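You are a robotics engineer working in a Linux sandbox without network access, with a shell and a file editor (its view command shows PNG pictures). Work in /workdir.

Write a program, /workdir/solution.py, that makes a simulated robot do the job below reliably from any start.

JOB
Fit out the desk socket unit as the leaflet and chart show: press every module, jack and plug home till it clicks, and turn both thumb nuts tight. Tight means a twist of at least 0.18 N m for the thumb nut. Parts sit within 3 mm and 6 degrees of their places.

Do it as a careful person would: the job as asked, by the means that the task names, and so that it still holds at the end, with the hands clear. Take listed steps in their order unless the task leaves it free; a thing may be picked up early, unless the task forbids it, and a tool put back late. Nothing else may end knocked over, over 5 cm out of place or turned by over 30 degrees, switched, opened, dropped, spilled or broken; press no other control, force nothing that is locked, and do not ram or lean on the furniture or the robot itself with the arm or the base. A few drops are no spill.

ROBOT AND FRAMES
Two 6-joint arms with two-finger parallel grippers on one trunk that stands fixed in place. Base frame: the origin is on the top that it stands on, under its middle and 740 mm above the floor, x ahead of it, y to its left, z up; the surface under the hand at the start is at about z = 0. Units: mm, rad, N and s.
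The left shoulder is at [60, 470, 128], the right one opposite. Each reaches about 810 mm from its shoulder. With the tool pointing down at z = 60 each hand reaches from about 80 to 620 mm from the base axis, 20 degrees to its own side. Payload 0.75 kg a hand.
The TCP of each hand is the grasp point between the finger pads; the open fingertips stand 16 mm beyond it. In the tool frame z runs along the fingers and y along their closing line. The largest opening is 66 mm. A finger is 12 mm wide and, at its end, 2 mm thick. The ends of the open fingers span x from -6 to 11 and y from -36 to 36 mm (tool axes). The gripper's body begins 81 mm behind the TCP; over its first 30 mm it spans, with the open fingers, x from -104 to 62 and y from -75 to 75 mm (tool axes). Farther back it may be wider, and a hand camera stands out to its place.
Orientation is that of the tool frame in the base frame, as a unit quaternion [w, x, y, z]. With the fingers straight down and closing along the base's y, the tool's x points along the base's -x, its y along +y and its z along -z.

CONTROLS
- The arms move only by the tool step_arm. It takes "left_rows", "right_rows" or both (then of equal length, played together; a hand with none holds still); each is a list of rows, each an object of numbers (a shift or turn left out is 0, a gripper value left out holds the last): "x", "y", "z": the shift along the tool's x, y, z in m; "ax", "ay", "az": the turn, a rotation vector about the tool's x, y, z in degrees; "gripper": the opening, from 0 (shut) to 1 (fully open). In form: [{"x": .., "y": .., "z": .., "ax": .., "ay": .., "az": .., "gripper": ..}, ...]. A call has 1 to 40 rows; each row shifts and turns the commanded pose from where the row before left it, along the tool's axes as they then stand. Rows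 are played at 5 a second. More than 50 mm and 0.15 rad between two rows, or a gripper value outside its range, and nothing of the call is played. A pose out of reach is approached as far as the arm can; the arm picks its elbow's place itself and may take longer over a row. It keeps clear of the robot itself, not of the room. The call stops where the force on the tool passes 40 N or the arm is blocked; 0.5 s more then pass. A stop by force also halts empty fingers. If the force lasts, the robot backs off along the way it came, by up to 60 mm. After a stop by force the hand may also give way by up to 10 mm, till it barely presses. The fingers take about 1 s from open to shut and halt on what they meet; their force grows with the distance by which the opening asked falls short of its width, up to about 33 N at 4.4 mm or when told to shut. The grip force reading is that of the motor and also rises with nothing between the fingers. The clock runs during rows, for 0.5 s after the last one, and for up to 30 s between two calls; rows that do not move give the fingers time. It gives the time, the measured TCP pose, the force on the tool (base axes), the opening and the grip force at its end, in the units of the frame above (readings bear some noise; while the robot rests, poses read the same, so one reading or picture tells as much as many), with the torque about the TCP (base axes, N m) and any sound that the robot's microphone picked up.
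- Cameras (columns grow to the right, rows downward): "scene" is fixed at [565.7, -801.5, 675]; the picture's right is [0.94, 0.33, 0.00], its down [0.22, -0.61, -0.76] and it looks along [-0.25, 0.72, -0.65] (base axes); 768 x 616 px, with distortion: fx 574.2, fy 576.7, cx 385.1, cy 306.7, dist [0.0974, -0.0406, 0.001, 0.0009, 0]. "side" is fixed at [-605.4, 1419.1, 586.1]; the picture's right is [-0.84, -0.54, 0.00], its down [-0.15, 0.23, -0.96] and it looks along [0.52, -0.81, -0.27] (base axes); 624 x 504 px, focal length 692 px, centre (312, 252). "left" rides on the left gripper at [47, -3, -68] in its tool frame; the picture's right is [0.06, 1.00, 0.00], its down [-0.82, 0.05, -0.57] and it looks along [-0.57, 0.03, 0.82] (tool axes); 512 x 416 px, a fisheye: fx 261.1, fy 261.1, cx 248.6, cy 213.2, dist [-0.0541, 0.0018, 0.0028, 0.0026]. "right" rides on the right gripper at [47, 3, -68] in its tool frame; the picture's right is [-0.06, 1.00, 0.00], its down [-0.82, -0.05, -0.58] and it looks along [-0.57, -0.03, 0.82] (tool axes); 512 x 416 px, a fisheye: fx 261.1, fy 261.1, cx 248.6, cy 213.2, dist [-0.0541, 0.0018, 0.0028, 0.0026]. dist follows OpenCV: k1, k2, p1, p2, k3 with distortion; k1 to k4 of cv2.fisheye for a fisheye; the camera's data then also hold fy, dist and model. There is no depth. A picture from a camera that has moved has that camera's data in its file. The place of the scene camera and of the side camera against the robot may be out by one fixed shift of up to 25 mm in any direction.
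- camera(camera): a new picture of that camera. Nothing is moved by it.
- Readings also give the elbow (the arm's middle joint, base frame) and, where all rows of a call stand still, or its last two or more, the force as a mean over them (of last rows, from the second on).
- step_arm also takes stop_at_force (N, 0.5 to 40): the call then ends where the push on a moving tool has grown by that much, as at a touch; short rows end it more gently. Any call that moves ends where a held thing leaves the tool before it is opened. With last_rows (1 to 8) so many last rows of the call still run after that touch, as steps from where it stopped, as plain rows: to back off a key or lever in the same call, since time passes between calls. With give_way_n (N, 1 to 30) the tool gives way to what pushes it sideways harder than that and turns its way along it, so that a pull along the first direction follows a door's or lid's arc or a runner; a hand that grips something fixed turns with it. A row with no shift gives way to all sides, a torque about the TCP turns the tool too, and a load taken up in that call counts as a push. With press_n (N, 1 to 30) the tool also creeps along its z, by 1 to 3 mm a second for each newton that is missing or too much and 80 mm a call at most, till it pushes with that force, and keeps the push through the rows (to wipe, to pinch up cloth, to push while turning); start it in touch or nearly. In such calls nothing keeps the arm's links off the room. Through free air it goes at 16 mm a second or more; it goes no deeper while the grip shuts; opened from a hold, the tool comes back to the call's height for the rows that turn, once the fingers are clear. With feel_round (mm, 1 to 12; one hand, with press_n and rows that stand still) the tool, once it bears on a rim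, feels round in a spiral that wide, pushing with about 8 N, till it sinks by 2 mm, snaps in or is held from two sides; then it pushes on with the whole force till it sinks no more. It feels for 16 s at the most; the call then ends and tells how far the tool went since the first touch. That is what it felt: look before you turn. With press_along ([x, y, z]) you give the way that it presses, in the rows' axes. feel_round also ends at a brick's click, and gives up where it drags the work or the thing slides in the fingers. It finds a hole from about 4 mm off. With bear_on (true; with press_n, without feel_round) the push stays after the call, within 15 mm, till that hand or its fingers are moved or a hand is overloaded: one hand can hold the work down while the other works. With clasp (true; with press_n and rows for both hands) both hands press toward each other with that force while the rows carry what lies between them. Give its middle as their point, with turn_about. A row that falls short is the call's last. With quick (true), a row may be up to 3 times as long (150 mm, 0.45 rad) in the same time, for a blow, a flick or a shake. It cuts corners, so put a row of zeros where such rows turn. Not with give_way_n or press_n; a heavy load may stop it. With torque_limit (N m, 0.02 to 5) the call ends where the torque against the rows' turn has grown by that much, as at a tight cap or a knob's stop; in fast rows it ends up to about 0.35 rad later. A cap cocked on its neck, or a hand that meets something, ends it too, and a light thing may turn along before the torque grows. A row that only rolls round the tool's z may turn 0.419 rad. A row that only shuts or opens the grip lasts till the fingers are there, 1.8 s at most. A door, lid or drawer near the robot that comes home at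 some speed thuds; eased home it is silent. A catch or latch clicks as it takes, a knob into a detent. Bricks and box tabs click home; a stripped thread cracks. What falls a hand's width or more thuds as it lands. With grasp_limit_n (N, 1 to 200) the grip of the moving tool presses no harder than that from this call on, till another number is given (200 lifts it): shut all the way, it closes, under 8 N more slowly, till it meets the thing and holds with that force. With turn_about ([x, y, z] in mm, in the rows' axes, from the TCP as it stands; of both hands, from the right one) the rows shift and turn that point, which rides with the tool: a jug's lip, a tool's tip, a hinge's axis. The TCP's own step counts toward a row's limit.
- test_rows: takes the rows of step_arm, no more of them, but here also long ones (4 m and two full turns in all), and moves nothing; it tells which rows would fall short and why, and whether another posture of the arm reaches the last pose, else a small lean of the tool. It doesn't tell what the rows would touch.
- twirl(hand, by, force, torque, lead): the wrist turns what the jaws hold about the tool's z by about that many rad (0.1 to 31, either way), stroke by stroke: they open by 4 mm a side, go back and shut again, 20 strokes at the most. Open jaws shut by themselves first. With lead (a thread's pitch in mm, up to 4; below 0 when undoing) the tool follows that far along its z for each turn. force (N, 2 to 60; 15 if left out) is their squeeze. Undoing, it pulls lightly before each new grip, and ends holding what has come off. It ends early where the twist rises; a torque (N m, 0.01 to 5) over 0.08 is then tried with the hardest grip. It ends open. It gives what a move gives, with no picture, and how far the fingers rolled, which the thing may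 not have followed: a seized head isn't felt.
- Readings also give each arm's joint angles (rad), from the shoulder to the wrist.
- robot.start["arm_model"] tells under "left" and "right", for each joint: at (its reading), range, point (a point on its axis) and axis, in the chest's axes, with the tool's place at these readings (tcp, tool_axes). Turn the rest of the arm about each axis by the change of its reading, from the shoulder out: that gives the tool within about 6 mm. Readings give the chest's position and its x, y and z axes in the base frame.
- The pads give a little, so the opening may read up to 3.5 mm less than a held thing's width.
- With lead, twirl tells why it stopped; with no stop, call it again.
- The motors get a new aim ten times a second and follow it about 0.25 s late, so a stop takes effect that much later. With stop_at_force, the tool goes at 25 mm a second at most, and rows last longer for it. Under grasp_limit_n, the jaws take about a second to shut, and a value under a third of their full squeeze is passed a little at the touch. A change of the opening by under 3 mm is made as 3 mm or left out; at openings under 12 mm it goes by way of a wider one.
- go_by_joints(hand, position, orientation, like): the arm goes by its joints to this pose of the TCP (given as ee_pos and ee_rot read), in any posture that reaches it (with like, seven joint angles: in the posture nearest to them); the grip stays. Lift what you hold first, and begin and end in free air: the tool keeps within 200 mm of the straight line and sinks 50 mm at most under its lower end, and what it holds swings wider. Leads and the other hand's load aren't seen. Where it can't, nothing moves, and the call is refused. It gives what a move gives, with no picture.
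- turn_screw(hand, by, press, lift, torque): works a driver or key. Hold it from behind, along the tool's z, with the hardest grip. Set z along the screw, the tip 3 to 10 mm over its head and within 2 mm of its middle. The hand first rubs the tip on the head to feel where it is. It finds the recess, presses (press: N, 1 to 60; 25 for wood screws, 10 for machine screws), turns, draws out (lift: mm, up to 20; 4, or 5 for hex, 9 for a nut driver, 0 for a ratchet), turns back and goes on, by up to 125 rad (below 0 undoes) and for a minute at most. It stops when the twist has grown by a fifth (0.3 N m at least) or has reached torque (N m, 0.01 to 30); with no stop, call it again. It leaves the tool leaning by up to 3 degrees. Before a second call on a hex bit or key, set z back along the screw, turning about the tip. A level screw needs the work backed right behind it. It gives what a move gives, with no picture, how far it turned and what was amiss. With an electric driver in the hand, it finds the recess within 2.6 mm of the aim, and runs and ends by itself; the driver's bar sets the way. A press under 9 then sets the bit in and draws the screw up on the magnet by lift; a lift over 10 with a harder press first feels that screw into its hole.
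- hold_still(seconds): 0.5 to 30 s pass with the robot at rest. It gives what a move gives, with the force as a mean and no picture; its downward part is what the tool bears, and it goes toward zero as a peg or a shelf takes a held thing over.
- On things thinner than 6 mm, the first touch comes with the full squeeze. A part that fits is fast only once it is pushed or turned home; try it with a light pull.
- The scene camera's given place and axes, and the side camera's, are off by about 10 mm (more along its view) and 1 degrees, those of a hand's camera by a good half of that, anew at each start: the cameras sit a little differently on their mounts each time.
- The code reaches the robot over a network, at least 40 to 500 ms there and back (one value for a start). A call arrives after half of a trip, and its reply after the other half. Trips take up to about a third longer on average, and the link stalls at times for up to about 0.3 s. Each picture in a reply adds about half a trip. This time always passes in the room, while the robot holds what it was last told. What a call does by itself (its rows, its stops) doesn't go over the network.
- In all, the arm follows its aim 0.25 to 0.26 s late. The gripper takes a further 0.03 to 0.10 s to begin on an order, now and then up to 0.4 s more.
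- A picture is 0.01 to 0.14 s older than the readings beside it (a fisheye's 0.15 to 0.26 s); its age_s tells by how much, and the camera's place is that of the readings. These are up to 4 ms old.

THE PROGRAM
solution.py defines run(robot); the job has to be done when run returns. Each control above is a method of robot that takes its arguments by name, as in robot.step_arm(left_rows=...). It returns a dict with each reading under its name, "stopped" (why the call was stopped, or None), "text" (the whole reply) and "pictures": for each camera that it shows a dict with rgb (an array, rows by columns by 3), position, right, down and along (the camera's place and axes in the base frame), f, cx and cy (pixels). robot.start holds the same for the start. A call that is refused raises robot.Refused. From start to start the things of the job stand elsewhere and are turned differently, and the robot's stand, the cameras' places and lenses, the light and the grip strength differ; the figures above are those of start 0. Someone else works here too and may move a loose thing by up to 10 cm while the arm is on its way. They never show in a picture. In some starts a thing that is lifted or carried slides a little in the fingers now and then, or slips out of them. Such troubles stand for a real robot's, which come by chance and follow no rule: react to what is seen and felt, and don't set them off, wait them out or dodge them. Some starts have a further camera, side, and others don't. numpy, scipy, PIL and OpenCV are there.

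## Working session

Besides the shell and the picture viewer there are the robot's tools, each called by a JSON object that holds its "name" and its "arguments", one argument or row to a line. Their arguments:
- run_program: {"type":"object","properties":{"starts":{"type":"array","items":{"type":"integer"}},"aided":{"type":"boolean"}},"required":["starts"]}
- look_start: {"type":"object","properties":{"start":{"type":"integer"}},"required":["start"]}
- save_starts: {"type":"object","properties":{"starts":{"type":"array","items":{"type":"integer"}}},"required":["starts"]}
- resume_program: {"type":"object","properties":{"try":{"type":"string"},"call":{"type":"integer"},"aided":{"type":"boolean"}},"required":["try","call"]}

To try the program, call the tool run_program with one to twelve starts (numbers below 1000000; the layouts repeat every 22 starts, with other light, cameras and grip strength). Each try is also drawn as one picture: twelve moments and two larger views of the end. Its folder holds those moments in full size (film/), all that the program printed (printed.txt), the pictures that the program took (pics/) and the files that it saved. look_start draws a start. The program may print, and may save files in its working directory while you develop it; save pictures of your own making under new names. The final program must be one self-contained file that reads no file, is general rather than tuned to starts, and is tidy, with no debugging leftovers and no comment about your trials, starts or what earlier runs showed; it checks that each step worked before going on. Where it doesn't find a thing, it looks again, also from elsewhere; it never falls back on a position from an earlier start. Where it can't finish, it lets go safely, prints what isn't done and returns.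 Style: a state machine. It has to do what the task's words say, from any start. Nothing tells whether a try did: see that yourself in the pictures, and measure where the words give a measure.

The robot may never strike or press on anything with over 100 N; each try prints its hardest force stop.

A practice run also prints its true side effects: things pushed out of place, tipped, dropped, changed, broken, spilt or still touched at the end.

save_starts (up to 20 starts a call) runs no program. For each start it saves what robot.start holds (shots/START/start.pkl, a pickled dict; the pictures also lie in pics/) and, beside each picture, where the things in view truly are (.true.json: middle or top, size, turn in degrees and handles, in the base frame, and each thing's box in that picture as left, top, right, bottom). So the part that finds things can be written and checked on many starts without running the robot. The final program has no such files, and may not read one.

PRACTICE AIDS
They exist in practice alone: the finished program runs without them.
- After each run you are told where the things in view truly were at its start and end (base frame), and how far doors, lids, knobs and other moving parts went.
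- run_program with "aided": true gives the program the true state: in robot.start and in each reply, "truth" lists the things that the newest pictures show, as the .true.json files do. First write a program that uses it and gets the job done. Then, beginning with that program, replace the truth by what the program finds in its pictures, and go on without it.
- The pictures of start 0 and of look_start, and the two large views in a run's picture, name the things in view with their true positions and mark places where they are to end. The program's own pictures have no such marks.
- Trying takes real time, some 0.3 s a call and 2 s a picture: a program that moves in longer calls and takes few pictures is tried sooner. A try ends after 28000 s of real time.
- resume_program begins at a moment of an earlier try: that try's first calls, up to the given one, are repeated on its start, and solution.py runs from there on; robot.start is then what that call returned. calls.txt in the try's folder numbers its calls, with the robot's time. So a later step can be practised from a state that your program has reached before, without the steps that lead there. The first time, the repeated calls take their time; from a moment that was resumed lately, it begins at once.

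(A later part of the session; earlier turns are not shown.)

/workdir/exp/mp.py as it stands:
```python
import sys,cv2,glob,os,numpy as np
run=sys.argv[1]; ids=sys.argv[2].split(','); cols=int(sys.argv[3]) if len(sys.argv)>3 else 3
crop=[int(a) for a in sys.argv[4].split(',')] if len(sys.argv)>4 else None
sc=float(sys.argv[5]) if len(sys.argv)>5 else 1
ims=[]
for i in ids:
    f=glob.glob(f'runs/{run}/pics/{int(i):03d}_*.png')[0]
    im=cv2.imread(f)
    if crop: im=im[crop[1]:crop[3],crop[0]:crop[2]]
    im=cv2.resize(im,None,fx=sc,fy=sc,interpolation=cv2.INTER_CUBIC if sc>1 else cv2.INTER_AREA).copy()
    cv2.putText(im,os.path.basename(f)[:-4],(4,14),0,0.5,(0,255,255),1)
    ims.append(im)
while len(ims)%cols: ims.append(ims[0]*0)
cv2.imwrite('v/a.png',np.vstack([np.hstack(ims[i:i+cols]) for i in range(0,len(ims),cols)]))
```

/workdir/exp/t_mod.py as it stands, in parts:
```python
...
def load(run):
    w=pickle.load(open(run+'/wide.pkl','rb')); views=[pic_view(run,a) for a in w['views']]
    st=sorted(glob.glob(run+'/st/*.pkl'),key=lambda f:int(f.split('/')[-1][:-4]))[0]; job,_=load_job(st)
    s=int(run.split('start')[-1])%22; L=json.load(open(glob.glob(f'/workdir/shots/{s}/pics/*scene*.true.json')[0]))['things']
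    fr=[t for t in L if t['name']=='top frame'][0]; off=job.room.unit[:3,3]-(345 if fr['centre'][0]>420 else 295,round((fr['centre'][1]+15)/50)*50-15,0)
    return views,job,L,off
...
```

View /workdir/v/a.png

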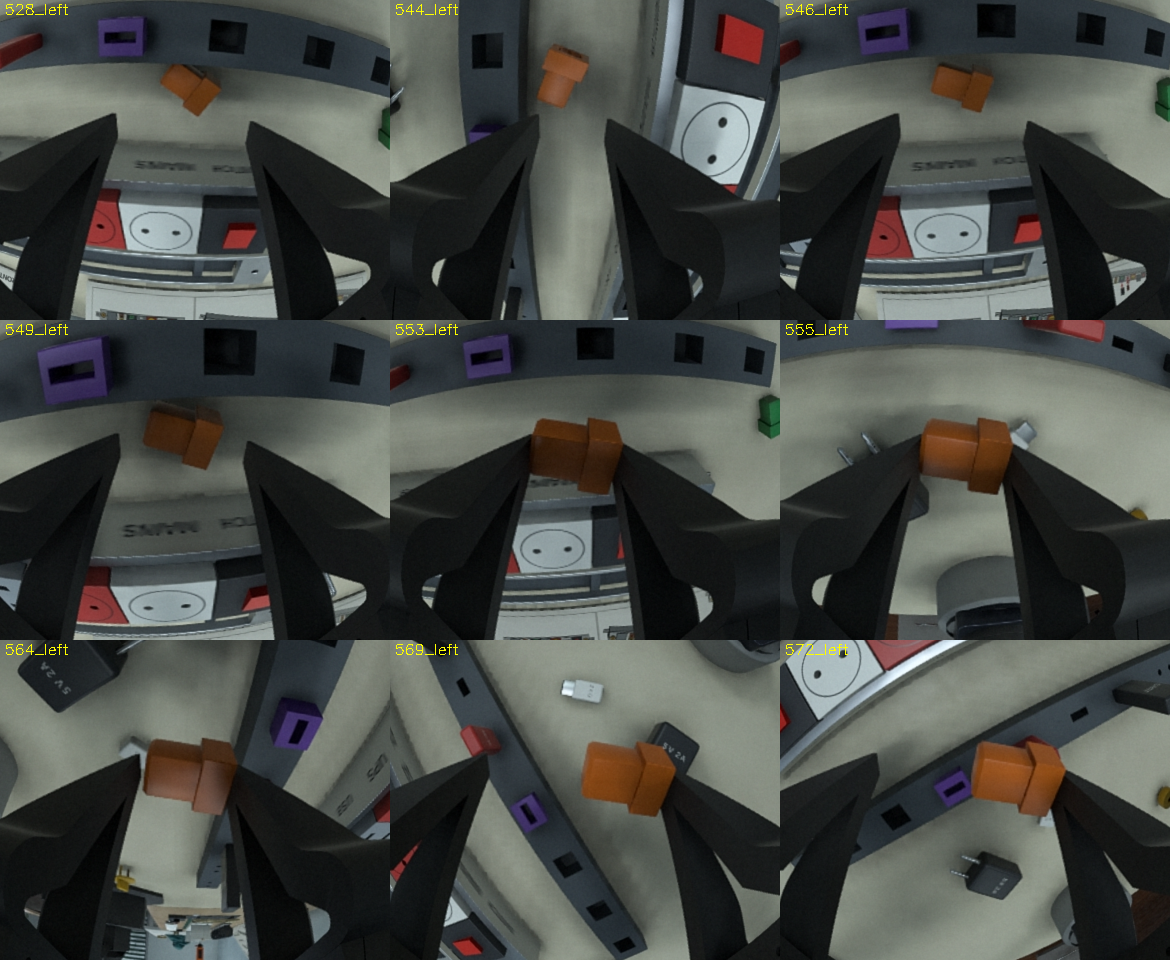

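```bash
cd /workdir; cat src/i_plan.py
```

```text
# ---------------------------------------------------------------- planning how a thing gets to its place

# The room on each side of a thing that the fingers need, by how much they open beyond it, and the cost.
# Between close walls they wedge, and sink only as they shut.
SLACKS, WEDGING = ((8.0, 8.0, 0.0), (4.5, 4.5, 0.3), (2.2, 2.2, 1.3)), ((0.0, 3.3, 8.0),)
PASS_SLACK, PASS_COST, RELAY_COST = 6.0, 3.0, 3.0
STEEPEST = 32
SKEWS = (-28, -14, 14, 28)
SIGHT_LINE = np.array([-44.5, 0, 78.5])


def tool_at(tips, closing, approach):
    """The tool's pose with the middle of its fingertips at a point."""
    R = np.stack([np.cross(closing, approach), closing, approach], -1)
    return pose(tips - R @ TIP, R)


def crowding(gaps):
    return np.where(gaps > -2.5, 3 * np.exp(-np.maximum(gaps, -3) / 1.3), np.inf)


class Grasps:
    """All the ways to hold a kind of thing, as poses of the tool in the thing's axes."""

    def __init__(self, shape, sites):
        found = []
        for height, axis, width, beyond, cost in sites:
            ways = [exp_rot(axis * angle) @ (EX if axis is EZ else -EZ) for angle in circle_steps(15)]
            tools = np.array([tool_at(EZ * height + way * beyond, axis * side, way) for way in ways for side in (1, -1)])
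            rest = shape.boxes[np.abs(shape.boxes[:, :, 2].mean(1) - height) > np.ptp(shape.boxes[:, :, 2], axis=1) / 2 + axis[2] * width / 4]
            if len(rest):
                tools = tools[clearance(gripper_hulls(width), tools, Blocks([(rest, pose(), 0)]), 3) > 0.5]
            found += [(T, EZ * height, width, cost) for T in tools]
        self.tools, self.points, self.widths, self.costs = map(np.array, zip(*found))
        self.takers = np.flatnonzero(angle_to(self.tools[:, :3, 2], -EZ) < STEEPEST)
        self.passes = self.passing(self.tools, self.widths)

    def passing(self, tools, widths):
        """What it costs to hand the thing from each of some grasps to each of those that can put it in."""
        costs = np.full((len(tools), len(self.takers)), np.inf)
        hulls = {width: gripper_hulls(width, width + 2 * PASS_SLACK, body_margin=16) for width in set(widths)}
        for column, k in enumerate(self.takers):
            boxes = gripper_boxes(self.widths[k], self.widths[k] + 2 * PASS_SLACK)
            blocks = Blocks([(boxes, self.tools[k], 16.0 * (np.arange(len(boxes)) >= len(boxes) - len(BODY_BOXES)))])
            angles = angle_to(tools[:, :3, 2], self.tools[k, :3, 2])
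            for width in hulls:
                rows = np.flatnonzero((widths == width) & (angles > 70))
                gaps = clearance(hulls[width], tools[rows], blocks, 8)
                costs[rows, column] = np.where(gaps > 1, crowding(gaps - 2), np.inf) + ((angles[rows] - 110) / 70) ** 2
        return costs + PASS_COST + self.costs[self.takers]


def access(arm, tools, widths, blocks, lift, mishaps=(), slacks=SLACKS):
    """For tool poses at which the fingers take or leave a thing: the cost of each, and the opening to come or go with."""
    shape, tools = tools.shape[:-2], tools.reshape(-1, 4, 4)
    widths = np.broadcast_to(widths, shape).ravel()
    costs, openings, tilts = np.full(len(tools), np.inf), widths.copy(), angle_to(tools[:, :3, 2], -EZ)
    live = np.flatnonzero(tilts < 55)
    reach = [strain(arm.geometry.rough_joints(T)) for T in (tools[live], tools[live] @ pose((0, 0, -50)), shifted(tools[live], EZ * lift))]
    reach = reach[0] + 0.3 * (reach[1] + reach[2])
    live, reach = live[np.isfinite(reach)], reach[np.isfinite(reach)]
    for width in set(widths[live]):
        rows = live[widths[live] == width]
        for needed, slack, price in slacks:
            hulls = gripper_hulls(width, min(width + 2 * needed, OPENING), trail=22)
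            heights = ((tools[rows, 2, :3] @ hulls.corners.reshape(-1, 3).T) - np.repeat(hulls.margins, 8)).min(1) + tools[rows, 2, 3]
            rows, heights = rows[heights > 0], heights[heights > 0]
            gaps = clearance(hulls, tools[rows], blocks, 6)
            cost = price + crowding(gaps) + crowding(2 * heights)
            openings[rows[cost < costs[rows]]] = min(width + 2 * slack, OPENING)
            costs[rows] = np.minimum(costs[rows], cost)
            rows = rows[gaps < 3.5]
    costs[live] += reach + 0.5 * (tilts[live] / 30) ** 2
    for hand, T in mishaps:
        unlike = (norm(tools[:, :3, 3] - T[:3, 3], axis=1) / 20) ** 2 + (norm(tools[:, :3, :3] - T[:3, :3], axis=(1, 2)) / 0.5) ** 2
        costs += 1.5 * np.exp(-unlike) * (hand == arm.hand)
    return costs.reshape(shape), openings.reshape(shape)


def cheapest(costs):
    return np.unravel_index(np.argmin(costs), costs.shape)


def free_places(room, thing, blocks, middles, spread):
    """Poses in which a thing can be set down on the table round some points, and what each costs."""
    spots = level_shifts(180, 10, 480) + (290, 0, 0)
    local = (spots + EZ * 4) @ blocks.back[:, :3, :3].reshape(-1, 3).T
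    free = box_distance(local.reshape(len(spots), -1, 3) + blocks.back[:, :3, 3], blocks.half).min(1)
    chosen = []
    for number, middle in enumerate(middles, 1):
        rating = norm((spots[:, :2] - middle) / spread, axis=1) + 3 * np.exp(-(free - 0.6 * thing.shape.radius) / 14)
        for spot in spots[np.argsort(rating)[:400]]:
            if len(chosen) < 6 * number / len(middles) and all(norm(spot - other) > 42 for other in chosen):
                chosen.append(spot)
    yaws = room.unit[:3, :3] @ rot_z(circle_steps(45))
    rests = [(thing.resting(thing.kind.rests[number] @ rot_z(flip)), cost) for number, cost in thing.kind.relays.items()
             for flip in circle_steps(180 if number or thing.kind.rests[0] is not UPRIGHT else 360)]
    places = np.concatenate([pose(spot, yaws) @ T for spot in chosen for T, _ in rests])
    costs = np.repeat([cost for _ in chosen for _, cost in rests], len(yaws))
    gaps = clearance(shape_hulls(thing.shape, pose()), places, blocks, 12)
    return places[gaps > 3], (costs + crowding((gaps - 3) / 2))[gaps > 3]


Pick = collections.namedtuple("Pick", "cost arm pose number tool opening")
Drag = collections.namedtuple("Drag", "cost arm tool goal")


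class Plan:
    """What it costs to get a thing to its seat, or only aside (into the rack, if it can), from each way of holding it in either hand.

    It may go straight in, pass from hand to hand in the air, or be set down and taken anew."""

    def __init__(self, mover, thing, aside=False):
        kind, room = thing.kind, mover.room
        kind.grasps = grasps = kind.grasps or Grasps(thing.shape, kind.sites)
        self.mover, self.thing, self.grasps, self.aside = mover, thing, grasps, aside
        self.blocks, self.seats = room.blocks([thing]), room.seats(thing)
        if aside:
            self.places, self.place_costs = free_places(room, thing, self.blocks, ((250, 330), (250, -330)), 150)
            if thing.slot is not None:
                self.seats, self.place_costs = room.unit @ thing.slot @ pose(R=rot_z(circle_steps(180))), self.place_costs + RELAY_COST
        else:
            self.places, self.place_costs = free_places(room, thing, self.blocks, ((230, 0),), (150, 70))
        arms = list(mover.arms.values())
        inserts = {arm: self.insertions(arm, grasps.tools, grasps.widths)[0].min(0) for arm in arms}
        downs = {arm: self.reaches(arm, self.places, grasps.tools, grasps.widths)[0] for arm in arms}
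        self.values, self.onward = inserts, self.place_costs
        for _ in range(4):
            if not aside:
                takes = [(downs[arm] + grasps.costs + self.values[arm]).min(1, initial=np.inf) for arm in arms]
                self.onward = self.place_costs + RELAY_COST + np.minimum(*takes)
            self.values = {arm: np.minimum.reduce([inserts[arm], self.handovers(arm, grasps.passes).min(1),
                                                   (downs[arm] + self.onward[:, None]).min(0, initial=np.inf)]) for arm in arms}

    def reaches(self, arm, poses, tools, widths):
        return access(arm, poses[:, None] @ tools, widths, self.blocks, 45, self.thing.mishaps)

    def insertions(self, arm, tools, widths):
        """What it costs to put the thing in with each of some grasps; a slender thing is not to be seen end on."""
        end_on = np.exp(-(angle_to(unit(apply(tools, SIGHT_LINE) - tools[:, :3, 3]), -EZ) / 17) ** 2) * (self.thing.kind not in (MODULE, NUT))
        tilts = angle_to(tools[:, :3, 2], -EZ)
        rows = np.flatnonzero((tilts < STEEPEST + 6) & (not self.aside or self.thing.slot is not None))
        costs, openings = np.full((len(self.seats), len(tools)), np.inf), np.zeros((len(self.seats), len(tools)))
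        costs[:, rows], openings[:, rows] = access(arm, shifted(self.seats, EZ * 1.5)[:, None] @ tools[rows], widths[rows], self.blocks,
                                                   self.thing.kind.depth + 30, self.thing.mishaps)
        return costs + 1.2 * (tilts / 30) ** 2 + 3 * end_on, openings

    def handovers(self, arm, passes):
        takers = self.grasps.takers
        spoilt = sum(2.0 * (hand == "pass") * (norm(self.grasps.tools[takers] - T, axis=(1, 2)) < 1) for hand, T in self.thing.mishaps)
        return passes + self.values[self.mover.other(arm)][takers] + spoilt

    def pick(self, arms):
        """The best way to take the thing up. Where no square grasp will do, the fingers come askew and turn it as they shut."""
        poses, grasps, options = self.thing.pose @ pose(R=rot_z(circle_steps(360 / self.thing.turns))), self.grasps, []
        for skews in ((0,), SKEWS):
            for arm, skew in itertools.product(arms, skews):
                points = (poses[:, None] @ pose(grasps.points))[..., :3, 3]
                tools = pose(points, rot_z(rad(skew))) @ pose(-points) @ poses[:, None] @ grasps.tools
                costs, openings = access(arm, tools, grasps.widths + abs(skew) / 4, self.blocks, 45, self.thing.mishaps, SLACKS + WEDGING)
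                costs += grasps.costs + self.values[arm] + 0.15 * norm((tools - arm.tool)[..., :3, :3], axis=(2, 3)) + abs(skew) / 6
                k = cheapest(costs)
                options.append(Pick(costs[k], arm, poses[k[0]], k[1], inv(poses[k[0]]) @ tools[k], openings[k]))
            best = min(options, key=lambda option: option.cost)
            if best.cost < 10:
                break
        return best

    def drag(self, arms):
        """The best way to drag the thing, with the shut fingertips on its top, to where it can be taken."""
        thing, grasps, hulls = self.thing, self.grasps, shape_hulls(self.thing.shape, pose())
        along = self.mover.room.unit[:3, :3].T @ thing.pose[:3, 2]
        squaring = 45 - (math.degrees(math.atan2(along[1], along[0])) + 45) % 90
        goals = np.concatenate([shifted(T, level_shifts(16, 1)) for T in turned(thing.pose, thing.middle, (0, squaring))])
        room = min(clearance(hulls, lifted(thing.pose, 1.5)[None], self.blocks, 2)[0], 0)
        goals = goals[clearance(hulls, lifted(goals, 1.5), self.blocks, 2) >= room]
        plumb = np.flatnonzero(angle_to(grasps.tools[:, :3, 2] @ thing.pose[:3, :3].T, -EZ) < 10)
        points = []
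        for middle, half in zip(thing.shape.boxes.mean(1), np.ptp(thing.shape.boxes, axis=1) / 2):
            top = apply(thing.pose, middle) + EZ * (np.abs(thing.pose[2, :3]) @ half - 0.5) + level_shifts(6, 2)
            points += list(top[box_distance(apply(inv(thing.pose), top - EZ * 3) - middle, half - 2.5) < 0.5])
        leans = [np.eye(3)] + [tipped(axis, degrees) for axis in (0, 1) for degrees in (-15, 15)]
        turns = np.concatenate([self.mover.room.unit[:3, :3] @ lean @ rot_z(circle_steps(45)) @ DOWN for lean in leans])
        tools = pose(np.reshape(points, (-1, 1, 3)) - turns @ TIP, turns).reshape(-1, 4, 4)
        options = [Drag(np.inf, None, None, None)]
        for arm in arms if len(plumb) and len(goals) and len(tools) else ():
            costs = access(arm, goals[:, None] @ grasps.tools[plumb], grasps.widths[plumb], self.blocks, 45, thing.mishaps, SLACKS + WEDGING)[0]
            costs = (costs + (grasps.costs + self.values[arm])[plumb]).min(1) + norm(apply(goals, thing.shape.middle) - thing.middle, axis=1) / 20 + 3 * norm((goals - thing.pose)[:, :3, :3], axis=(1, 2))
            goal = goals[costs.argmin()]
            ends = access(arm, np.array([tools, goal @ inv(thing.pose) @ tools]), 0.0, self.blocks, 45, thing.mishaps, ((0, 0, 0),))[0].sum(0) / 2
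            ends += norm((apply(tools, TIP) - thing.middle)[:, :2], axis=1) / 4
            options.append(Drag(costs.min() + ends.min() + RELAY_COST, arm, inv(thing.pose) @ tools[ends.argmin()], goal))
        return min(options, key=lambda option: option.cost)

    def next_move(self, arm):
        """(cost, state, what that state needs) of the best move for an arm that holds the thing; after fruitless tries it is set down."""
        tools, widths = inv(arm.grasp)[None], np.array([arm.held_width])
        inserts, releases = self.insertions(arm, tools, widths)
        passes = self.handovers(arm, self.grasps.passing(tools, widths))[0]
        doubt = 1.2 * self.thing.fruitless ** 2
        options = [(inserts.min() + doubt, State.INSERT, (self.seats[inserts.argmin()], releases[inserts.argmin(), 0])),
                   (passes.min() + doubt, State.HAND_OVER, self.grasps.takers[passes.argmin()])]
        if len(self.places):
            downs, openings = self.reaches(arm, self.places, tools, widths)
            downs = downs[:, 0] + self.onward
            options.append((downs.min(), State.SET_DOWN, (self.places[downs.argmin()], openings[downs.argmin(), 0])))
        return min(options, key=lambda option: option[0])


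def meeting(mover, giver, grasp, opening):
    """The pose in the air at which the other hand can best take the giver's load with a grasp."""
    taker = mover.other(giver)
    tools = {giver: inv(giver.grasp), taker: grasp}
    left, right = (tools[mover.arms[hand]] for hand in HANDS)
    across = unit(right[:3, 2] - left[:3, 2])
    ahead = unit(np.cross(across, 0.02 * left[:3, 0] - left[:3, 2] - right[:3, 2]))
    between = pose((left[:3, 3] + right[:3, 3]) / 2, np.stack([ahead, across, np.cross(ahead, across)], 1))
    R = np.concatenate([rot_z(rad(yaw)) @ rot_x(rad(roll)) @ rot_y(circle_steps(24)) for yaw in (-30, -15, 0, 15, 30) for roll in (-20, 0, 20)])
    poses = np.concatenate([pose(place, R) for place in itertools.product((230, 280, 330), (-50, 0, 50), (150, 190, 230))]) @ inv(between)
    costs, joints = (poses[:, 2, 3] - 150) / 150, {}
    for arm, T in tools.items():
        joints[arm] = arm.geometry.rough_joints(poses @ T)
        costs += strain(joints[arm]) + 0.4 * strain(arm.geometry.rough_joints(poses @ T @ pose((0, 0, -70))))
        costs += 0.05 * np.nan_to_num(np.abs(joints[arm] - USUAL)).sum(1)
    best = np.argsort(costs)[:120]
    best, blocks = best[np.isfinite(costs[best])], mover.room.blocks(more=[slab(45)])
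    for arm in tools:
        best = best[arm_gaps(arm, joints[arm][best], mover.hulls(arm, opening), blocks) > 15]
    if not len(best):
        raise Trouble("the hands cannot meet")
    return poses[best[0]]
```

```bash
cd /workdir; cat src/e_parts.py; cat > exp/pl.py <<'E'
import json,glob,sys,os,numpy as np
run=sys.argv[1]; a,b=float(sys.argv[2]),float(sys.argv[3])
L=[l.split() for l in open(f'runs/{run}/calls.txt')]
cam=[(int(l[0]),float(l[1])) for l in L if 'camera' in l]
fs=sorted((f for f in glob.glob(f'runs/{run}/pics/*.json') if not os.path.basename(f).startswith('000')),key=lambda f:int(os.path.basename(f).split('_')[0]))
out=[]
for f,(c,t) in zip(fs,cam):
    if a<t<b:
        d=json.load(open(f)); p=np.array(d['position']); al=np.array(d['along']); dn=np.array(d['down'])
        z=0.82*al-0.57*dn; x=-0.57*al-0.82*dn; tcp=p-47*x+68*z
        n,h=os.path.basename(f)[:-5].split('_')
        out.append(f"{n}{h[0]} {t:.0f}s ({tcp[0]:.0f},{tcp[1]:.0f},{tcp[2]:.0f})")
print('; '.join(out))
E
python exp/pl.py 042_start110 600 2400
```

```text
# ---------------------------------------------------------------- the job's things

def tipped(axis, degrees):
    return rot(axis, rad(degrees))


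FRAME_STEP = 3
UPRIGHT, OVERTURNED = np.eye(3), tipped(0, 180)
QUARTER_TURN, HALF_TURN = pose(R=tipped(2, 90)), pose(R=tipped(2, 180))
FLAT = (tipped(1, 90), tipped(0, 90), OVERTURNED)


class Kind:
    """What things of one sort share.

    rests are the ways that they can lie, the usual one first, and relays what it costs to set them down so, by the rest's number.
    sites are where the fingers take them: (height, closing axis, width, how far the tips pass the axis, cost).
    depth is how far they go in, straddle the opening with which the fingertips press on them, and catch the bounds of
    how high they stand over their seat while they rest on its catch. likeness turns a pose into one that looks much the same."""

    def __init__(self, rests, relays, sites, depth, straddle=0.0, catch=(2.2, 6), likeness=None):
        self.rests, self.relays, self.sites, self.depth, self.straddle, self.catch = rests, relays, sites, depth, straddle, catch
        self.likeness, self.grasps = likeness, None


def end_for_end(height):
    return pose(EZ * 2 * height, OVERTURNED)


def both_ways(height, widths, beyond, costs=(0, 0)):
    return [(height, axis, width, beyond, cost) for axis, width, cost in zip((EX, EY), widths, costs)]


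MODULE = Kind((UPRIGHT, tipped(0, 86), tipped(1, 86), OVERTURNED), {0: 0, 1: 2, 2: 2},
              both_ways(38.5, (46.8, 46.8), 4) + both_ways(12, (42.7, 42.7), 4, (1, 1)), 30, 34, likeness=QUARTER_TURN)
JACK = Kind((tipped(1, 84), tipped(0, 82), UPRIGHT, OVERTURNED), {0: 0, 1: 0.5, 2: 2},
            both_ways(24.3, (17.8, 20.7), 3.8, (0.3, 0)) + both_ways(6.5, (13.9, 15.6), 3.5) + both_ways(10, (13.9, 15.6), -1, (2, 2))
            + [(14.4, EZ, 28.8, 3.5, 1)], 18, 14, (0.8, 2.5))
FRAME = Kind((UPRIGHT,), {}, [], 24)
NUT = Kind((UPRIGHT, OVERTURNED, tipped(0, 90)), {0: 0}, both_ways(8.5, (24.7, 24.7), 4), 6.5, likeness=end_for_end(NUT_HEIGHT / 2))
PLUG = Kind((UPRIGHT, tipped(1, 48), tipped(1, 135), tipped(0, 70), OVERTURNED), {0: 4},
            both_ways(28.5, (5.8, 23.6), 4, (0, 0.7)) + both_ways(19.2, (35.7, 35.7), 2, (3, 3)), 15.8)
CHARGER = Kind(FLAT, {0: 0, 1: 0.5}, both_ways(51, (22.6, 35.8), 5) + both_ways(29, (22.6, 35.8), 4.5) + [(41.1, EZ, 43.3, -2.5, 1)],
               19.5, likeness=end_for_end(41.1))
STICK = Kind(FLAT, {0: 0}, both_ways(36, (9, 18), 2) + both_ways(17, (9, 18), 2, (0.2, 0.2)), 9, likeness=end_for_end(29))
RECEIVER = Kind(FLAT, {0: 0}, both_ways(25, (8, 15.8), 1.8, (1, 1)) + both_ways(20.5, (8, 15.8), 1.8) + both_ways(14, (8, 15.8), 1.8, (0.2, 0.2))
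                + [(4, EY, 11.5, 1.8, 0.3), (1.8, EY, 11.5, 1.8, 2), (15.5, EZ, 31, 1.8, 1)], 10, likeness=end_for_end(20.5))
DONGLE = Kind(FLAT, {0: 0}, both_ways(52, (12, 28), 3, (0.3, 0.3)) + both_ways(27, (12, 28), 3), 9, likeness=end_for_end(39))


class Thing:
    """One loose part, with its step of the leaflet, its seat in the unit's axes and the part that takes it.

    turns is how often it looks alike in a full turn about its z, and slot its pose when it stands in the rack.
    A twofold module has two like holes, each with a catch for one part only; it is proven when a trial fit has shown
    that it stands the right way round."""

    def __init__(self, name, step, kind, shape, colour, seat, host=None, turns=2, slot=None):
        self.name, self.step, self.kind, self.shape, self.colour = name, step, kind, shape, colour
        self.seat, self.host, self.turns, self.slot = np.array(seat, float), host, turns, slot
        self.heights = np.arange(-NUT_TRAVEL if kind is NUT else 0, kind.depth, 1.3)
        self.mishaps, self.empty_places = [], []
        self.efforts = self.drags = self.misses = self.fruitless = self.presses = self.searches = 0
        self.pose, self.offered, self.evicted, self.twofold, self.proven = None, False, False, False, False
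        self.lose(None)

    def resting(self, R):
        """Its pose when it lies in the way R with its middle over the origin."""
        return pose(np.r_[-(R @ self.shape.middle)[:2], -(self.shape.corners @ R[2]).min()], R)

    def levelled(self):
        """Its pose as it would lie flat, if it nearly does."""
        ups = (self.pose[:3, :3] @ turn @ R[2] for R in self.kind.rests for turn in rot_z(circle_steps(180)))
        up = max(ups, key=lambda up: up[2])
        return pose(self.middle, exp_rot(np.cross(up, EZ) * (angle_to(up, EZ) < 14))) @ pose(-self.middle) @ self.pose

    @property
    def middle(self):
        return apply(self.pose, self.shape.middle)

    @property
    def on_trial(self):
        return bool(self.host) and self.host.twofold and not self.host.proven and self.kind is not RECEIVER

    @property
    def stage(self):
        """When it is due: trial fits come straight after the modules."""
        return 1.5 if self.on_trial else self.step

    def lose(self, where):
        self.former_pose, self.pose, self.merit, self.last_seen, self.examined = self.pose, None, 0.0, where, set()
        self.entered, self.clicked, self.home = False, False, False


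def make_things():
    """The parts in the places that the chart gives them; the front is towards the robot."""
    modules = (("switch", "rocker", "black"), ("white socket", "socket", "white"), ("red socket", "socket", "red"),
               ("charging module", "usb", "grey"), ("black carrier", "carrier", "black"), ("white carrier", "carrier", "white"),
               ("blank module", "blank", "grey"))
    bays = {number: Thing(name, 1, MODULE, module_shape(face), colour, (0, bay_y(number), HOUSING_TOP - 30), turns=4 if face == "blank" else 2)
            for number, (name, face, colour) in enumerate(modules, 1)}
    front, back = -11.5, 11.5

    def plugged(name, step, kind, shape, colour, host, x=0.0, **options):
        top, host.twofold = host.seat[2] + host.shape.hi[2], host.kind is MODULE and x != 0
        return Thing(name, step, kind, shape, colour, (x, host.seat[1], top - kind.depth), host, **options)

    ports = (("purple", (4.8, 14.5), 5, back), ("green", (6.0,), 5, front), ("yellow", (11, 12), 6, back), ("orange", (11, 12), 6, front))
    jacks = [plugged(colour + " jack", 2, JACK, jack_shape(port), colour, bays[number], x, slot=pose((RACK_X, 75 + 50 * k, RACK_TOP - JACK.depth)))
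             for k, (colour, port, number, x) in enumerate(ports)]
    frame = Thing("top frame", FRAME_STEP, FRAME, frame_shape(), None, (0, 0, HOUSING_TOP))
    nuts = [Thing(hand + " thumb nut", 4, NUT, nut_shape(), "yellow", (0, STUD_Y * SIDE[hand], STUD_TOP - NUT.depth), turns=12) for hand in HANDS]
    return list(bays.values()) + jacks + [frame] + nuts + [
        plugged("safety plug", 5, PLUG, plug_shape(), "yellow", bays[3]),
        plugged("charger", 5, CHARGER, charger_shape(), "black", bays[2]),
        plugged("receiver", 6, RECEIVER, dongle_shape((4.3, 11.5, 10), (8, 15.8, 31), 2), "white", bays[4], front),
        plugged("memory stick", 6, STICK, dongle_shape((4.3, 11.5, 9), (9, 18, 49), 2), "red", bays[4], back, slot=pose((RACK_X, 20, 15))),
        plugged("video dongle", 6, DONGLE, dongle_shape((4.2, 14, 9), (12, 28, 69), 2), "black", jacks[0], back, slot=pose((RACK_X, -80, 15)))]
306r 637s (347,117,53); 312l 652s (337,-22,176); 313r 652s (331,-85,130); 316r 662s (173,53,95); 326l 681s (171,52,106); 329l 684s (169,52,73); 334l 691s (163,50,113); 338l 698s (339,121,102); 345l 728s (340,131,73); 351r 744s (346,-85,158); 352l 744s (313,-24,146); 356l 753s (170,118,102); 364l 766s (167,121,108); 367l 769s (167,119,74); 371l 775s (164,117,114); 375l 781s (344,134,106); 384l 804s (344,144,90); 388r 816s (154,-112,74); 391r 819s (155,-109,40); 395r 826s (154,-111,80); 397r 830s (330,-69,142); 399l 834s (313,-21,226); 402l 837s (320,-35,189); 409l 846s (324,-42,171); 414l 858s (330,-64,107); 421l 885s (331,-64,78); 425l 890s (329,-57,107); 429r 900s (340,-65,108); 455r 940s (340,-67,107); 459l 952s (323,-65,128); 462l 954s (324,-63,89); 467l 962s (329,-62,124); 471l 972s (232,105,79); 479l 987s (232,105,48); 485r 1004s (349,-74,112); 488r 1007s (348,-71,77);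 493r 1014s (348,-73,119); 497r 1025s (349,-62,101); 506r 1050s (346,-64,88); 510l 1064s (177,179,74); 513l 1067s (179,177,41); 517l 1074s (181,176,83); 520l 1084s (343,55,146); 522r 1088s (316,10,220); 525r 1091s (323,25,184); 533r 1101s (329,33,166); 538r 1113s (332,-114,104); 545r 1140s (332,-115,73); 548r 1144s (332,-116,104); 551r 1148s (335,-114,109); 567r 1172s (333,-115,109); 570r 1178s (235,1,122); 573r 1181s (235,1,84); 577r 1187s (236,3,127); 581r 1192s (356,-19,117); 587r 1216s (357,-20,96); 590r 1220s (356,-21,125); 594r 1224s (356,-21,142); 610r 1252s (357,-18,142); 613r 1256s (356,-19,150); 616r 1259s (357,-19,113); 621r 1267s (355,-20,154); 625r 1276s (244,1,87); 632r 1300s (245,-1,62); 637r 1308s (341,-114,108); 653r 1334s (340,-116,107); 657l 1345s (233,113,101); 660l 1348s (234,111,66); 667l 1362s (246,115,113); 669l 1365s (261,6,110); 672l 1370s (246,105,114); 675l 1373s (244,105,80); 682l 1384s (246,100,111); 684l 1389s (252,21,110); 686l 1399s (272,192,76); 689l 1402s (273,190,40); 693l 1408s (274,192,83); 695l 1417s (345,56,148); 697r 1421s (315,11,222); 700r 1424s (324,25,185); 706r 1433s (330,33,168); 712r 1445s (356,-65,101); 722r 1482s (353,-68,100); 725r 1486s (355,-67,110); 733r 1498s (355,-68,111); 737l 1510s (333,372,77); 740l 1513s (331,373,40); 745l 1520s (334,371,83); 747l 1524s (321,-42,158); 749r 1528s (366,-123,168); 752r 1531s (347,-88,157); 758r 1539s (337,-71,152); 763r 1555s (353,-115,101); 772r 1583s (344,-117,97); 775r 1587s (356,-113,111); 783r 1599s (355,-116,109); 788l 1613s (232,121,116); 791l 1616s (234,118,81); 798l 1628s (241,123,111); 800l 1631s (261,9,109); 802l 1640s (238,104,116); 805l 1643s (236,105,82); 813l 1660s (247,99,110); 815l 1665s (252,20,111); 817l 1673s (229,93,111); 820l 1676s (229,95,76); 828l 1687s (225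,91,107); 830l 1694s (257,17,110); 832l 1698s (233,96,112); 835l 1701s (232,98,78); 842l 1715s (248,99,109); 844l 1719s (251,21,110); 846l 1727s (228,98,85); 848l 1734s (242,111,85); 850l 1741s (100,119,110); 852l 1748s (243,273,104); 855r 1758s (257,-73,118); 857r 1763s (436,25,117); 860l 1771s (98,295,110); 862l 1776s (453,231,104); 866r 1788s (439,-79,113); 868r 1797s (108,-136,116); 871l 1805s (274,482,108); 874r 1815s (229,-290,117); 877l 1826s (443,485,106); 880r 1838s (447,-288,112); 882r 1846s (92,-318,118); 884r 1852s (246,-502,116); 886r 1858s (451,-494,117); 889l 1867s (229,104,116); 892l 1870s (232,106,81); 900l 1882s (249,108,109); 902l 1885s (252,22,109); 904l 1894s (227,100,85); 906l 1900s (243,112,85); 908l 1907s (115,132,107); 910l 1915s (246,273,106); 913r 1925s (258,-72,118); 915r 1931s (436,23,118); 918l 1938s (98,297,110); 920l 1944s (454,232,104); 923r 1956s (440,-81,112); 925r 1964s (108,-137,114); 928l 1971s (285,496,102); 932r 1980s (230,-289,117); 935l 1991s (444,485,106); 938r 2003s (445,-289,111); 940r 2011s (92,-318,118); 942r 2017s (244,-501,116); 944r 2022s (450,-495,117); 947l 2032s (231,119,118); 950l 2035s (234,117,82); 958l 2052s (241,123,111); 960l 2056s (261,10,108); 962l 2061s (252,101,111); 965l 2064s (250,102,77); 973l 2076s (248,98,110); 975l 2080s (252,19,112); 978l 2089s (227,99,86); 980l 2096s (243,110,85); 982l 2105s (102,120,111); 984l 2112s (245,275,104); 987r 2122s (253,-100,107); 989r 2128s (436,23,116); 992l 2135s (100,295,108); 994l 2140s (454,232,102); 997r 2152s (440,-79,113); 999r 2162s (106,-140,115); 1002l 2170s (274,482,108); 1005r 2179s (230,-290,116); 1008l 2191s (444,485,106); 1012r 2200s (440,-252,121); 1014r 2205s (98,-292,121); 1016r 2210s (257,-509,114); 1018r 2214s (428,-479,116); 1021l 2229s (256,104,113);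 1025l 2234s (224,106,80); 1032l 2245s (242,114,106); 1034l 2254s (243,20,111); 1036l 2262s (231,100,84); 1038l 2268s (238,106,86); 1040l 2276s (117,132,107); 1042l 2279s (272,282,108); 1045r 2286s (275,-73,117); 1047r 2293s (443,-0,112); 1050l 2303s (87,295,110); 1052l 2309s (442,273,106); 1056r 2321s (428,-87,109); 1058r 2326s (108,-136,117); 1061l 2336s (283,494,108); 1064r 2346s (246,-291,118); 1067l 2354s (481,488,101); 1070r 2365s (429,-290,112); 1072r 2370s (92,-318,120); 1074r 2377s (257,-507,114); 1076r 2381s (455,-496,112); 1079l 2395s (250,103,115); 1082l 2398s (246,103,81)
```

```bash
cd /workdir; python exp/mp.py 042_start110 471,479,657,660,667,669,672,675,682,788,791,798 4 110,70,410,330
```

```text
(no output)
```

View /workdir/v/a.png

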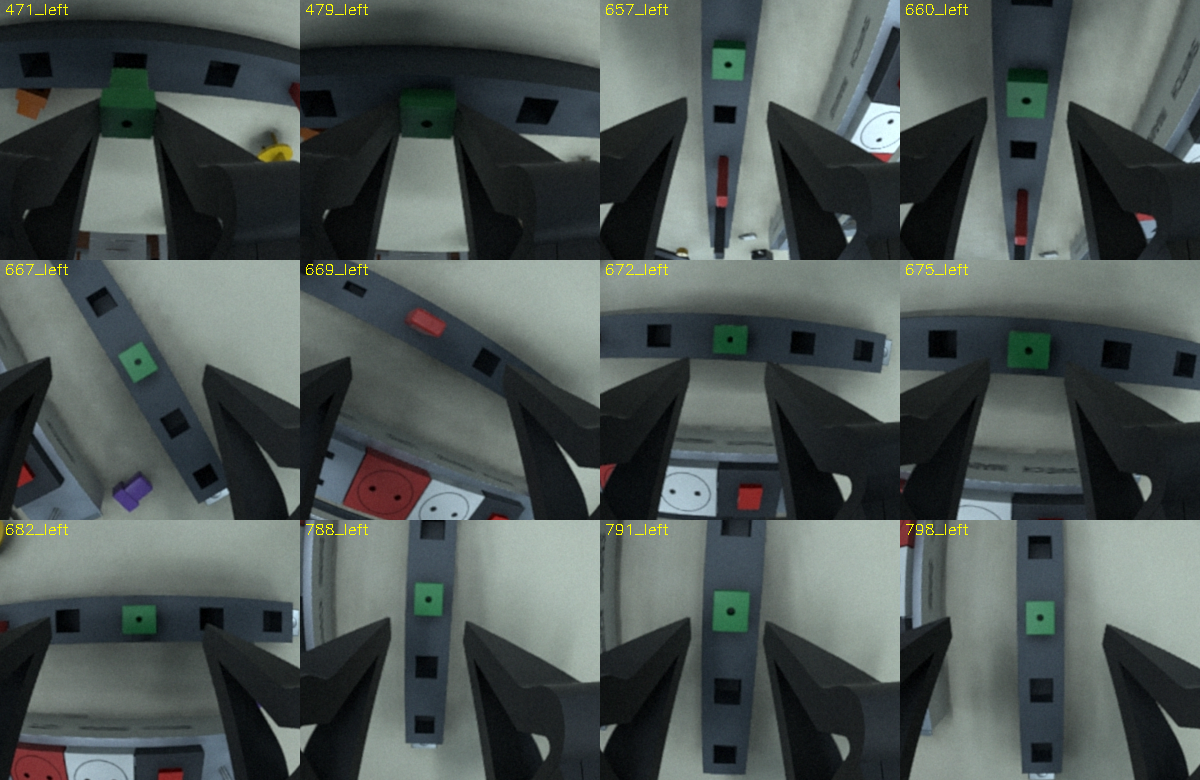

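```bash
cd /workdir; awk '$2>1340 && $2<1400 {printf "%s %s %s; ", $1,$2,$4}' runs/042_start110/calls.txt; echo; awk '$2>1608 && $2<1730 {printf "%s %s %s; ", $1,$2,$4}' runs/042_start110/calls.txt; echo; cat src/g_move.py
```

```text
599 1341.2 step_arm; 600 1345.0 step_arm; 601 1345.1 camera; 602 1346.2 go_by_joints; 603 1348.0 step_arm; 604 1348.1 camera; 605 1350.0 step_arm; 606 1351.6 step_arm; 607 1353.0 step_arm; 608 1354.6 hold_still; 609 1357.0 step_arm; 610 1362.5 step_arm; 611 1362.5 camera; 612 1365.1 step_arm; 613 1365.2 camera; 614 1369.9 step_arm; 615 1370.0 camera; 616 1371.0 go_by_joints; 617 1372.8 step_arm; 618 1372.9 camera; 619 1374.8 step_arm; 620 1376.6 step_arm; 621 1378.6 step_arm; 622 1380.2 hold_still; 623 1382.6 step_arm; 624 1384.2 step_arm; 625 1384.3 camera; 626 1388.5 step_arm; 627 1388.6 camera; 628 1399.0 step_arm; 629 1399.0 camera; 
725 1609.3 step_arm; 726 1613.3 step_arm; 727 1613.4 camera; 728 1614.3 go_by_joints; 729 1616.2 step_arm; 730 1616.2 camera; 731 1618.2 step_arm; 732 1620.1 step_arm; 733 1621.9 step_arm; 734 1623.5 hold_still; 735 1625.9 step_arm; 736 1627.7 step_arm; 737 1627.8 camera; 738 1631.2 step_arm; 739 1631.2 camera; 740 1640.1 step_arm; 741 1640.2 camera; 742 1641.2 go_by_joints; 743 1643.2 step_arm; 744 1643.3 camera; 745 1645.3 step_arm; 746 1646.5 step_arm; 747 1648.3 step_arm; 748 1650.1 step_arm; 749 1651.7 hold_still; 750 1654.1 step_arm; 751 1660.3 step_arm; 752 1660.4 camera; 753 1664.6 step_arm; 754 1664.7 camera; 755 1673.0 step_arm; 756 1673.1 camera; 757 1674.0 go_by_joints; 758 1675.8 step_arm; 759 1675.9 camera; 760 1677.9 step_arm; 761 1679.7 step_arm; 762 1681.5 step_arm; 763 1683.1 hold_still; 764 1685.5 step_arm; 765 1687.3 step_arm; 766 1687.4 camera; 767 1693.5 step_arm; 768 1693.6 camera; 769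 1698.1 step_arm; 770 1698.2 camera; 771 1699.2 go_by_joints; 772 1701.0 step_arm; 773 1701.1 camera; 774 1703.0 step_arm; 775 1704.8 step_arm; 776 1706.6 step_arm; 777 1708.2 hold_still; 778 1710.6 step_arm; 779 1714.8 step_arm; 780 1714.9 camera; 781 1719.1 step_arm; 782 1719.2 camera; 783 1727.1 step_arm; 784 1727.2 camera; 


# ---------------------------------------------------------------- getting about

ROOMY = 24


def park_pose(hand):
    return pose((270, 420 * SIDE[hand], 220), DOWN)


def arm_gaps(arm, q, hulls, blocks, enough=ROOMY):
    """The clearance of the hand and the forearm at each of many joint angles."""
    upper, forearm, tool = arm.geometry.rough_links(q)
    return np.minimum.reduce([clearance(hulls, tool, blocks, enough), clearance(FOREARM_HULLS, forearm, blocks, enough),
                              clearance(hulls, inv(upper) @ tool, UPPER_BLOCKS, enough)])


class Mover(Body):
    """Moves the arms round what is known of the room."""

    def __init__(self, robot, room):
        super().__init__(robot)
        self.room = room

    def other(self, arm):
        return next(a for a in self.arms.values() if a is not arm)

    def hulls(self, arm, width=None):
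        hulls = gripper_hulls(arm.width, arm.width if width is None else width)
        return hulls + shape_hulls(arm.load.shape, arm.grasp, 1.0) if arm.load else hulls

    def limbs(self, arm):
        """An arm's upper arm, forearm and hand, each as (boxes, pose, margin)."""
        upper, forearm, _ = arm.geometry.rough_links(arm.q)
        return [(UPPER_BOXES, upper, 10), (FOREARM_BOXES, forearm, 10), (gripper_boxes(arm.width), arm.tool, 3)]

    def blocks(self, arm):
        """All that is in an arm's way: the other arm too, and the height of a thing that was moved unseen."""
        other = self.other(arm)
        more = self.limbs(other) + [slab(42)]
        if other.load:
            more.append((other.load.shape.boxes, other.tool @ other.grasp, 0))
        return self.room.blocks(more=more)

    def routes(self, arm, goal):
        """Ways to the goal, from the direct one to those that go high and round."""
        def rise(T, height):
            lift = height - T[2, 3]
            stops = arm.geometry.rough_joints(shifted(T, np.outer(np.arange(1, 5) / 4, EZ * max(lift, 0))))
            return list(stops[np.isfinite(strain(stops))]) if lift > 0 else []

        def withdrawal(T):
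            stop = arm.geometry.rough_joints(T @ pose((0, 0, -45)))
            return ([stop], T @ pose((0, 0, -45))) if np.isfinite(strain(stop)) else ([], T)

        here, there, end = arm.tool, goal, arm.joints(goal)
        yield [end]
        for height in (90, 125, 170, 230):
            yield rise(here, height) + rise(there, height)[::-1] + [end]
        (out, here), (into, there) = withdrawal(here), withdrawal(there)
        middles = [[]] + [[arm.joints(pose((x, y * SIDE[arm.hand], 260), DOWN))] for x, y in ((300, 200), (300, 420), (230, 100))]
        for middle, height in itertools.product(middles, (150, 240)):
            yield out + rise(here, height) + middle + rise(there, height)[::-1] + into + [end]

    def route(self, arm, goal, width=None):
        """The rows' joint angles for the first way that is clear, or else for the clearest."""
        hulls, blocks, best = self.hulls(arm, width), self.blocks(arm), (-np.inf, None, None)
        for stops in self.routes(arm, goal):
            way = arm.through(stops)
            gaps = arm_gaps(arm, way, hulls, blocks)
            along = np.r_[0, np.cumsum(norm(np.diff(forward(arm.hand, way)[:, :3, 3], axis=0), axis=1))]
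            wanted = np.minimum(15, np.minimum(gaps[0] + 0.12 * along, gaps[-1] + 0.12 * (along[-1] - along)) - 1)
            merit = (gaps - wanted).min()
            if merit > best[0]:
                best = merit, way, gaps
            if merit >= 0:
                break
        _, way, gaps = best
        if gaps[-1] < -1 or gaps.min() < min(gaps[0] - 2, gaps[-1] - 2, 3):
            raise Trouble("no clear way")
        return arm.paced(way, gaps)

    def travel(self, arm, goal, width=None):
        self.follow({arm: self.route(arm, goal, width)}, None if width is None else {arm: width}, slow=False)

    def slide(self, arm, goal, step=7.0):
        self.follow({arm: arm.line(arm.tool, goal, step)})

    def hover(self, arm, goal, point, tolerance):
        """Slide to a pose, and again till a point that rides with the tool is within a tolerance (mm) of its place."""
        for _ in range(4):
            self.slide(arm, goal, 3)
            if norm((apply(arm.tool, point) - apply(goal, point)) * (1, 1, 0.6)) < tolerance:
                break

    def touch(self, arm, goal):
        """Bring the fingertips lightly down on what they would meet at about a pose, and return their height."""
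        self.hover(arm, lifted(goal, 4), TIP, 1.2)
        way, heights = arm.line(arm.tool, lifted(goal, -1), 1.0), []
        for depth in range(2, 8):
            self.play({arm: arm.commands(way)[:-1]})
            heights.append(apply(arm.tool, TIP)[2])
            log("  touch", depth, "%.2f" % (heights[-1] - apply(goal, TIP)[2]), arm.force)
            if heights[-1] - apply(goal, TIP)[2] + depth - 1 > 2 and len(heights) > 1 and heights[-2] - heights[-1] < 0.3:
                break
            way = [arm.joints(lifted(goal, -depth))]
        return heights[-1]

    def withdraw(self, arm, distance, way=None):
        """Go straight back, or along a given way, gently at first and as far as the arm reaches; upward where its back is not clear."""
        marks = np.r_[0, np.arange(3, min(distance, 10), 3), np.linspace(min(distance, 14), distance, 1 + int(distance // 14))]
        poses = shifted(arm.tool, np.outer(marks, -arm.tool[:3, 2] if way is None else way))
        gaps = clearance(BODY_HULLS, poses, self.room.blocks(), 3)
        if way is None and gaps.min() < gaps[0] - 1:
            last = np.argmax(gaps < gaps[0] - 1) - 1
            poses[last:] = lifted(poses[last], marks[last:, None] - marks[last])
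        count = np.isfinite(strain(arm.geometry.rough_joints(poses[1:]))).cumprod().sum()
        if count:
            self.follow({arm: [arm.joints(T) for T in poses[1:count + 1]]})

    def park(self, arm):
        if norm(arm.tool[:3, 3] - park_pose(arm.hand)[:3, 3]) > 40:
            self.travel(arm, park_pose(arm.hand))

    def grip(self, widths, squeeze=200):
        if not any(self.play({arm: [arm.command] * 4 for arm in widths}, widths, grasp_limit_n=squeeze) for _ in range(2)):
            raise Trouble(f"the fingers were stopped: {self.stopped}")

    def vantage(self, arm, target, distance, taken=(), slant_cost=1.0):
        """A tool pose from which the hand's camera sees a point well, unlike the views already taken, and its cost."""
        slants = [(0, 0)] + [(rad(slant), azimuth) for slant in (15, 30, 45) for azimuth in circle_steps(30)]
        R = np.concatenate([rot_z(azimuth) @ rot_y(slant) @ DOWN @ rot_z(circle_steps(30)) for slant, azimuth in slants])
        places = target - R[:, :, 2] * distance
        tools = pose(places, R @ rot_x(rad(-10))) @ inv(arm.geometry.eye)
        q = arm.geometry.rough_joints(tools)
        cost = strain(q) + slant_cost * (angle_to(R[:, :, 2], -EZ) / 25) ** 2 + 0.1 * np.nan_to_num(np.abs(q - arm.q)).sum(1)
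        for view in taken:
            cost += 3 * np.exp(-(angle_to(-R[:, :, 2], unit(view.T[:3, 3] - target)) / 25) ** 2)
            cost += 2 * np.exp(-(np.nan_to_num((q - view.q) * (1, 1, 1, 1.5, 1.5, 0.8)) ** 2).sum(1)) * (view.hand == arm.hand)
        best = np.argsort(cost)[:80]
        best = best[np.isfinite(cost[best])]
        best = best[arm_gaps(arm, q[best], self.hulls(arm, OPENING), self.room.blocks(more=[slab(45)])) > 12]
        return (tools[best[0]], cost[best[0]]) if len(best) else (None, np.inf)
```

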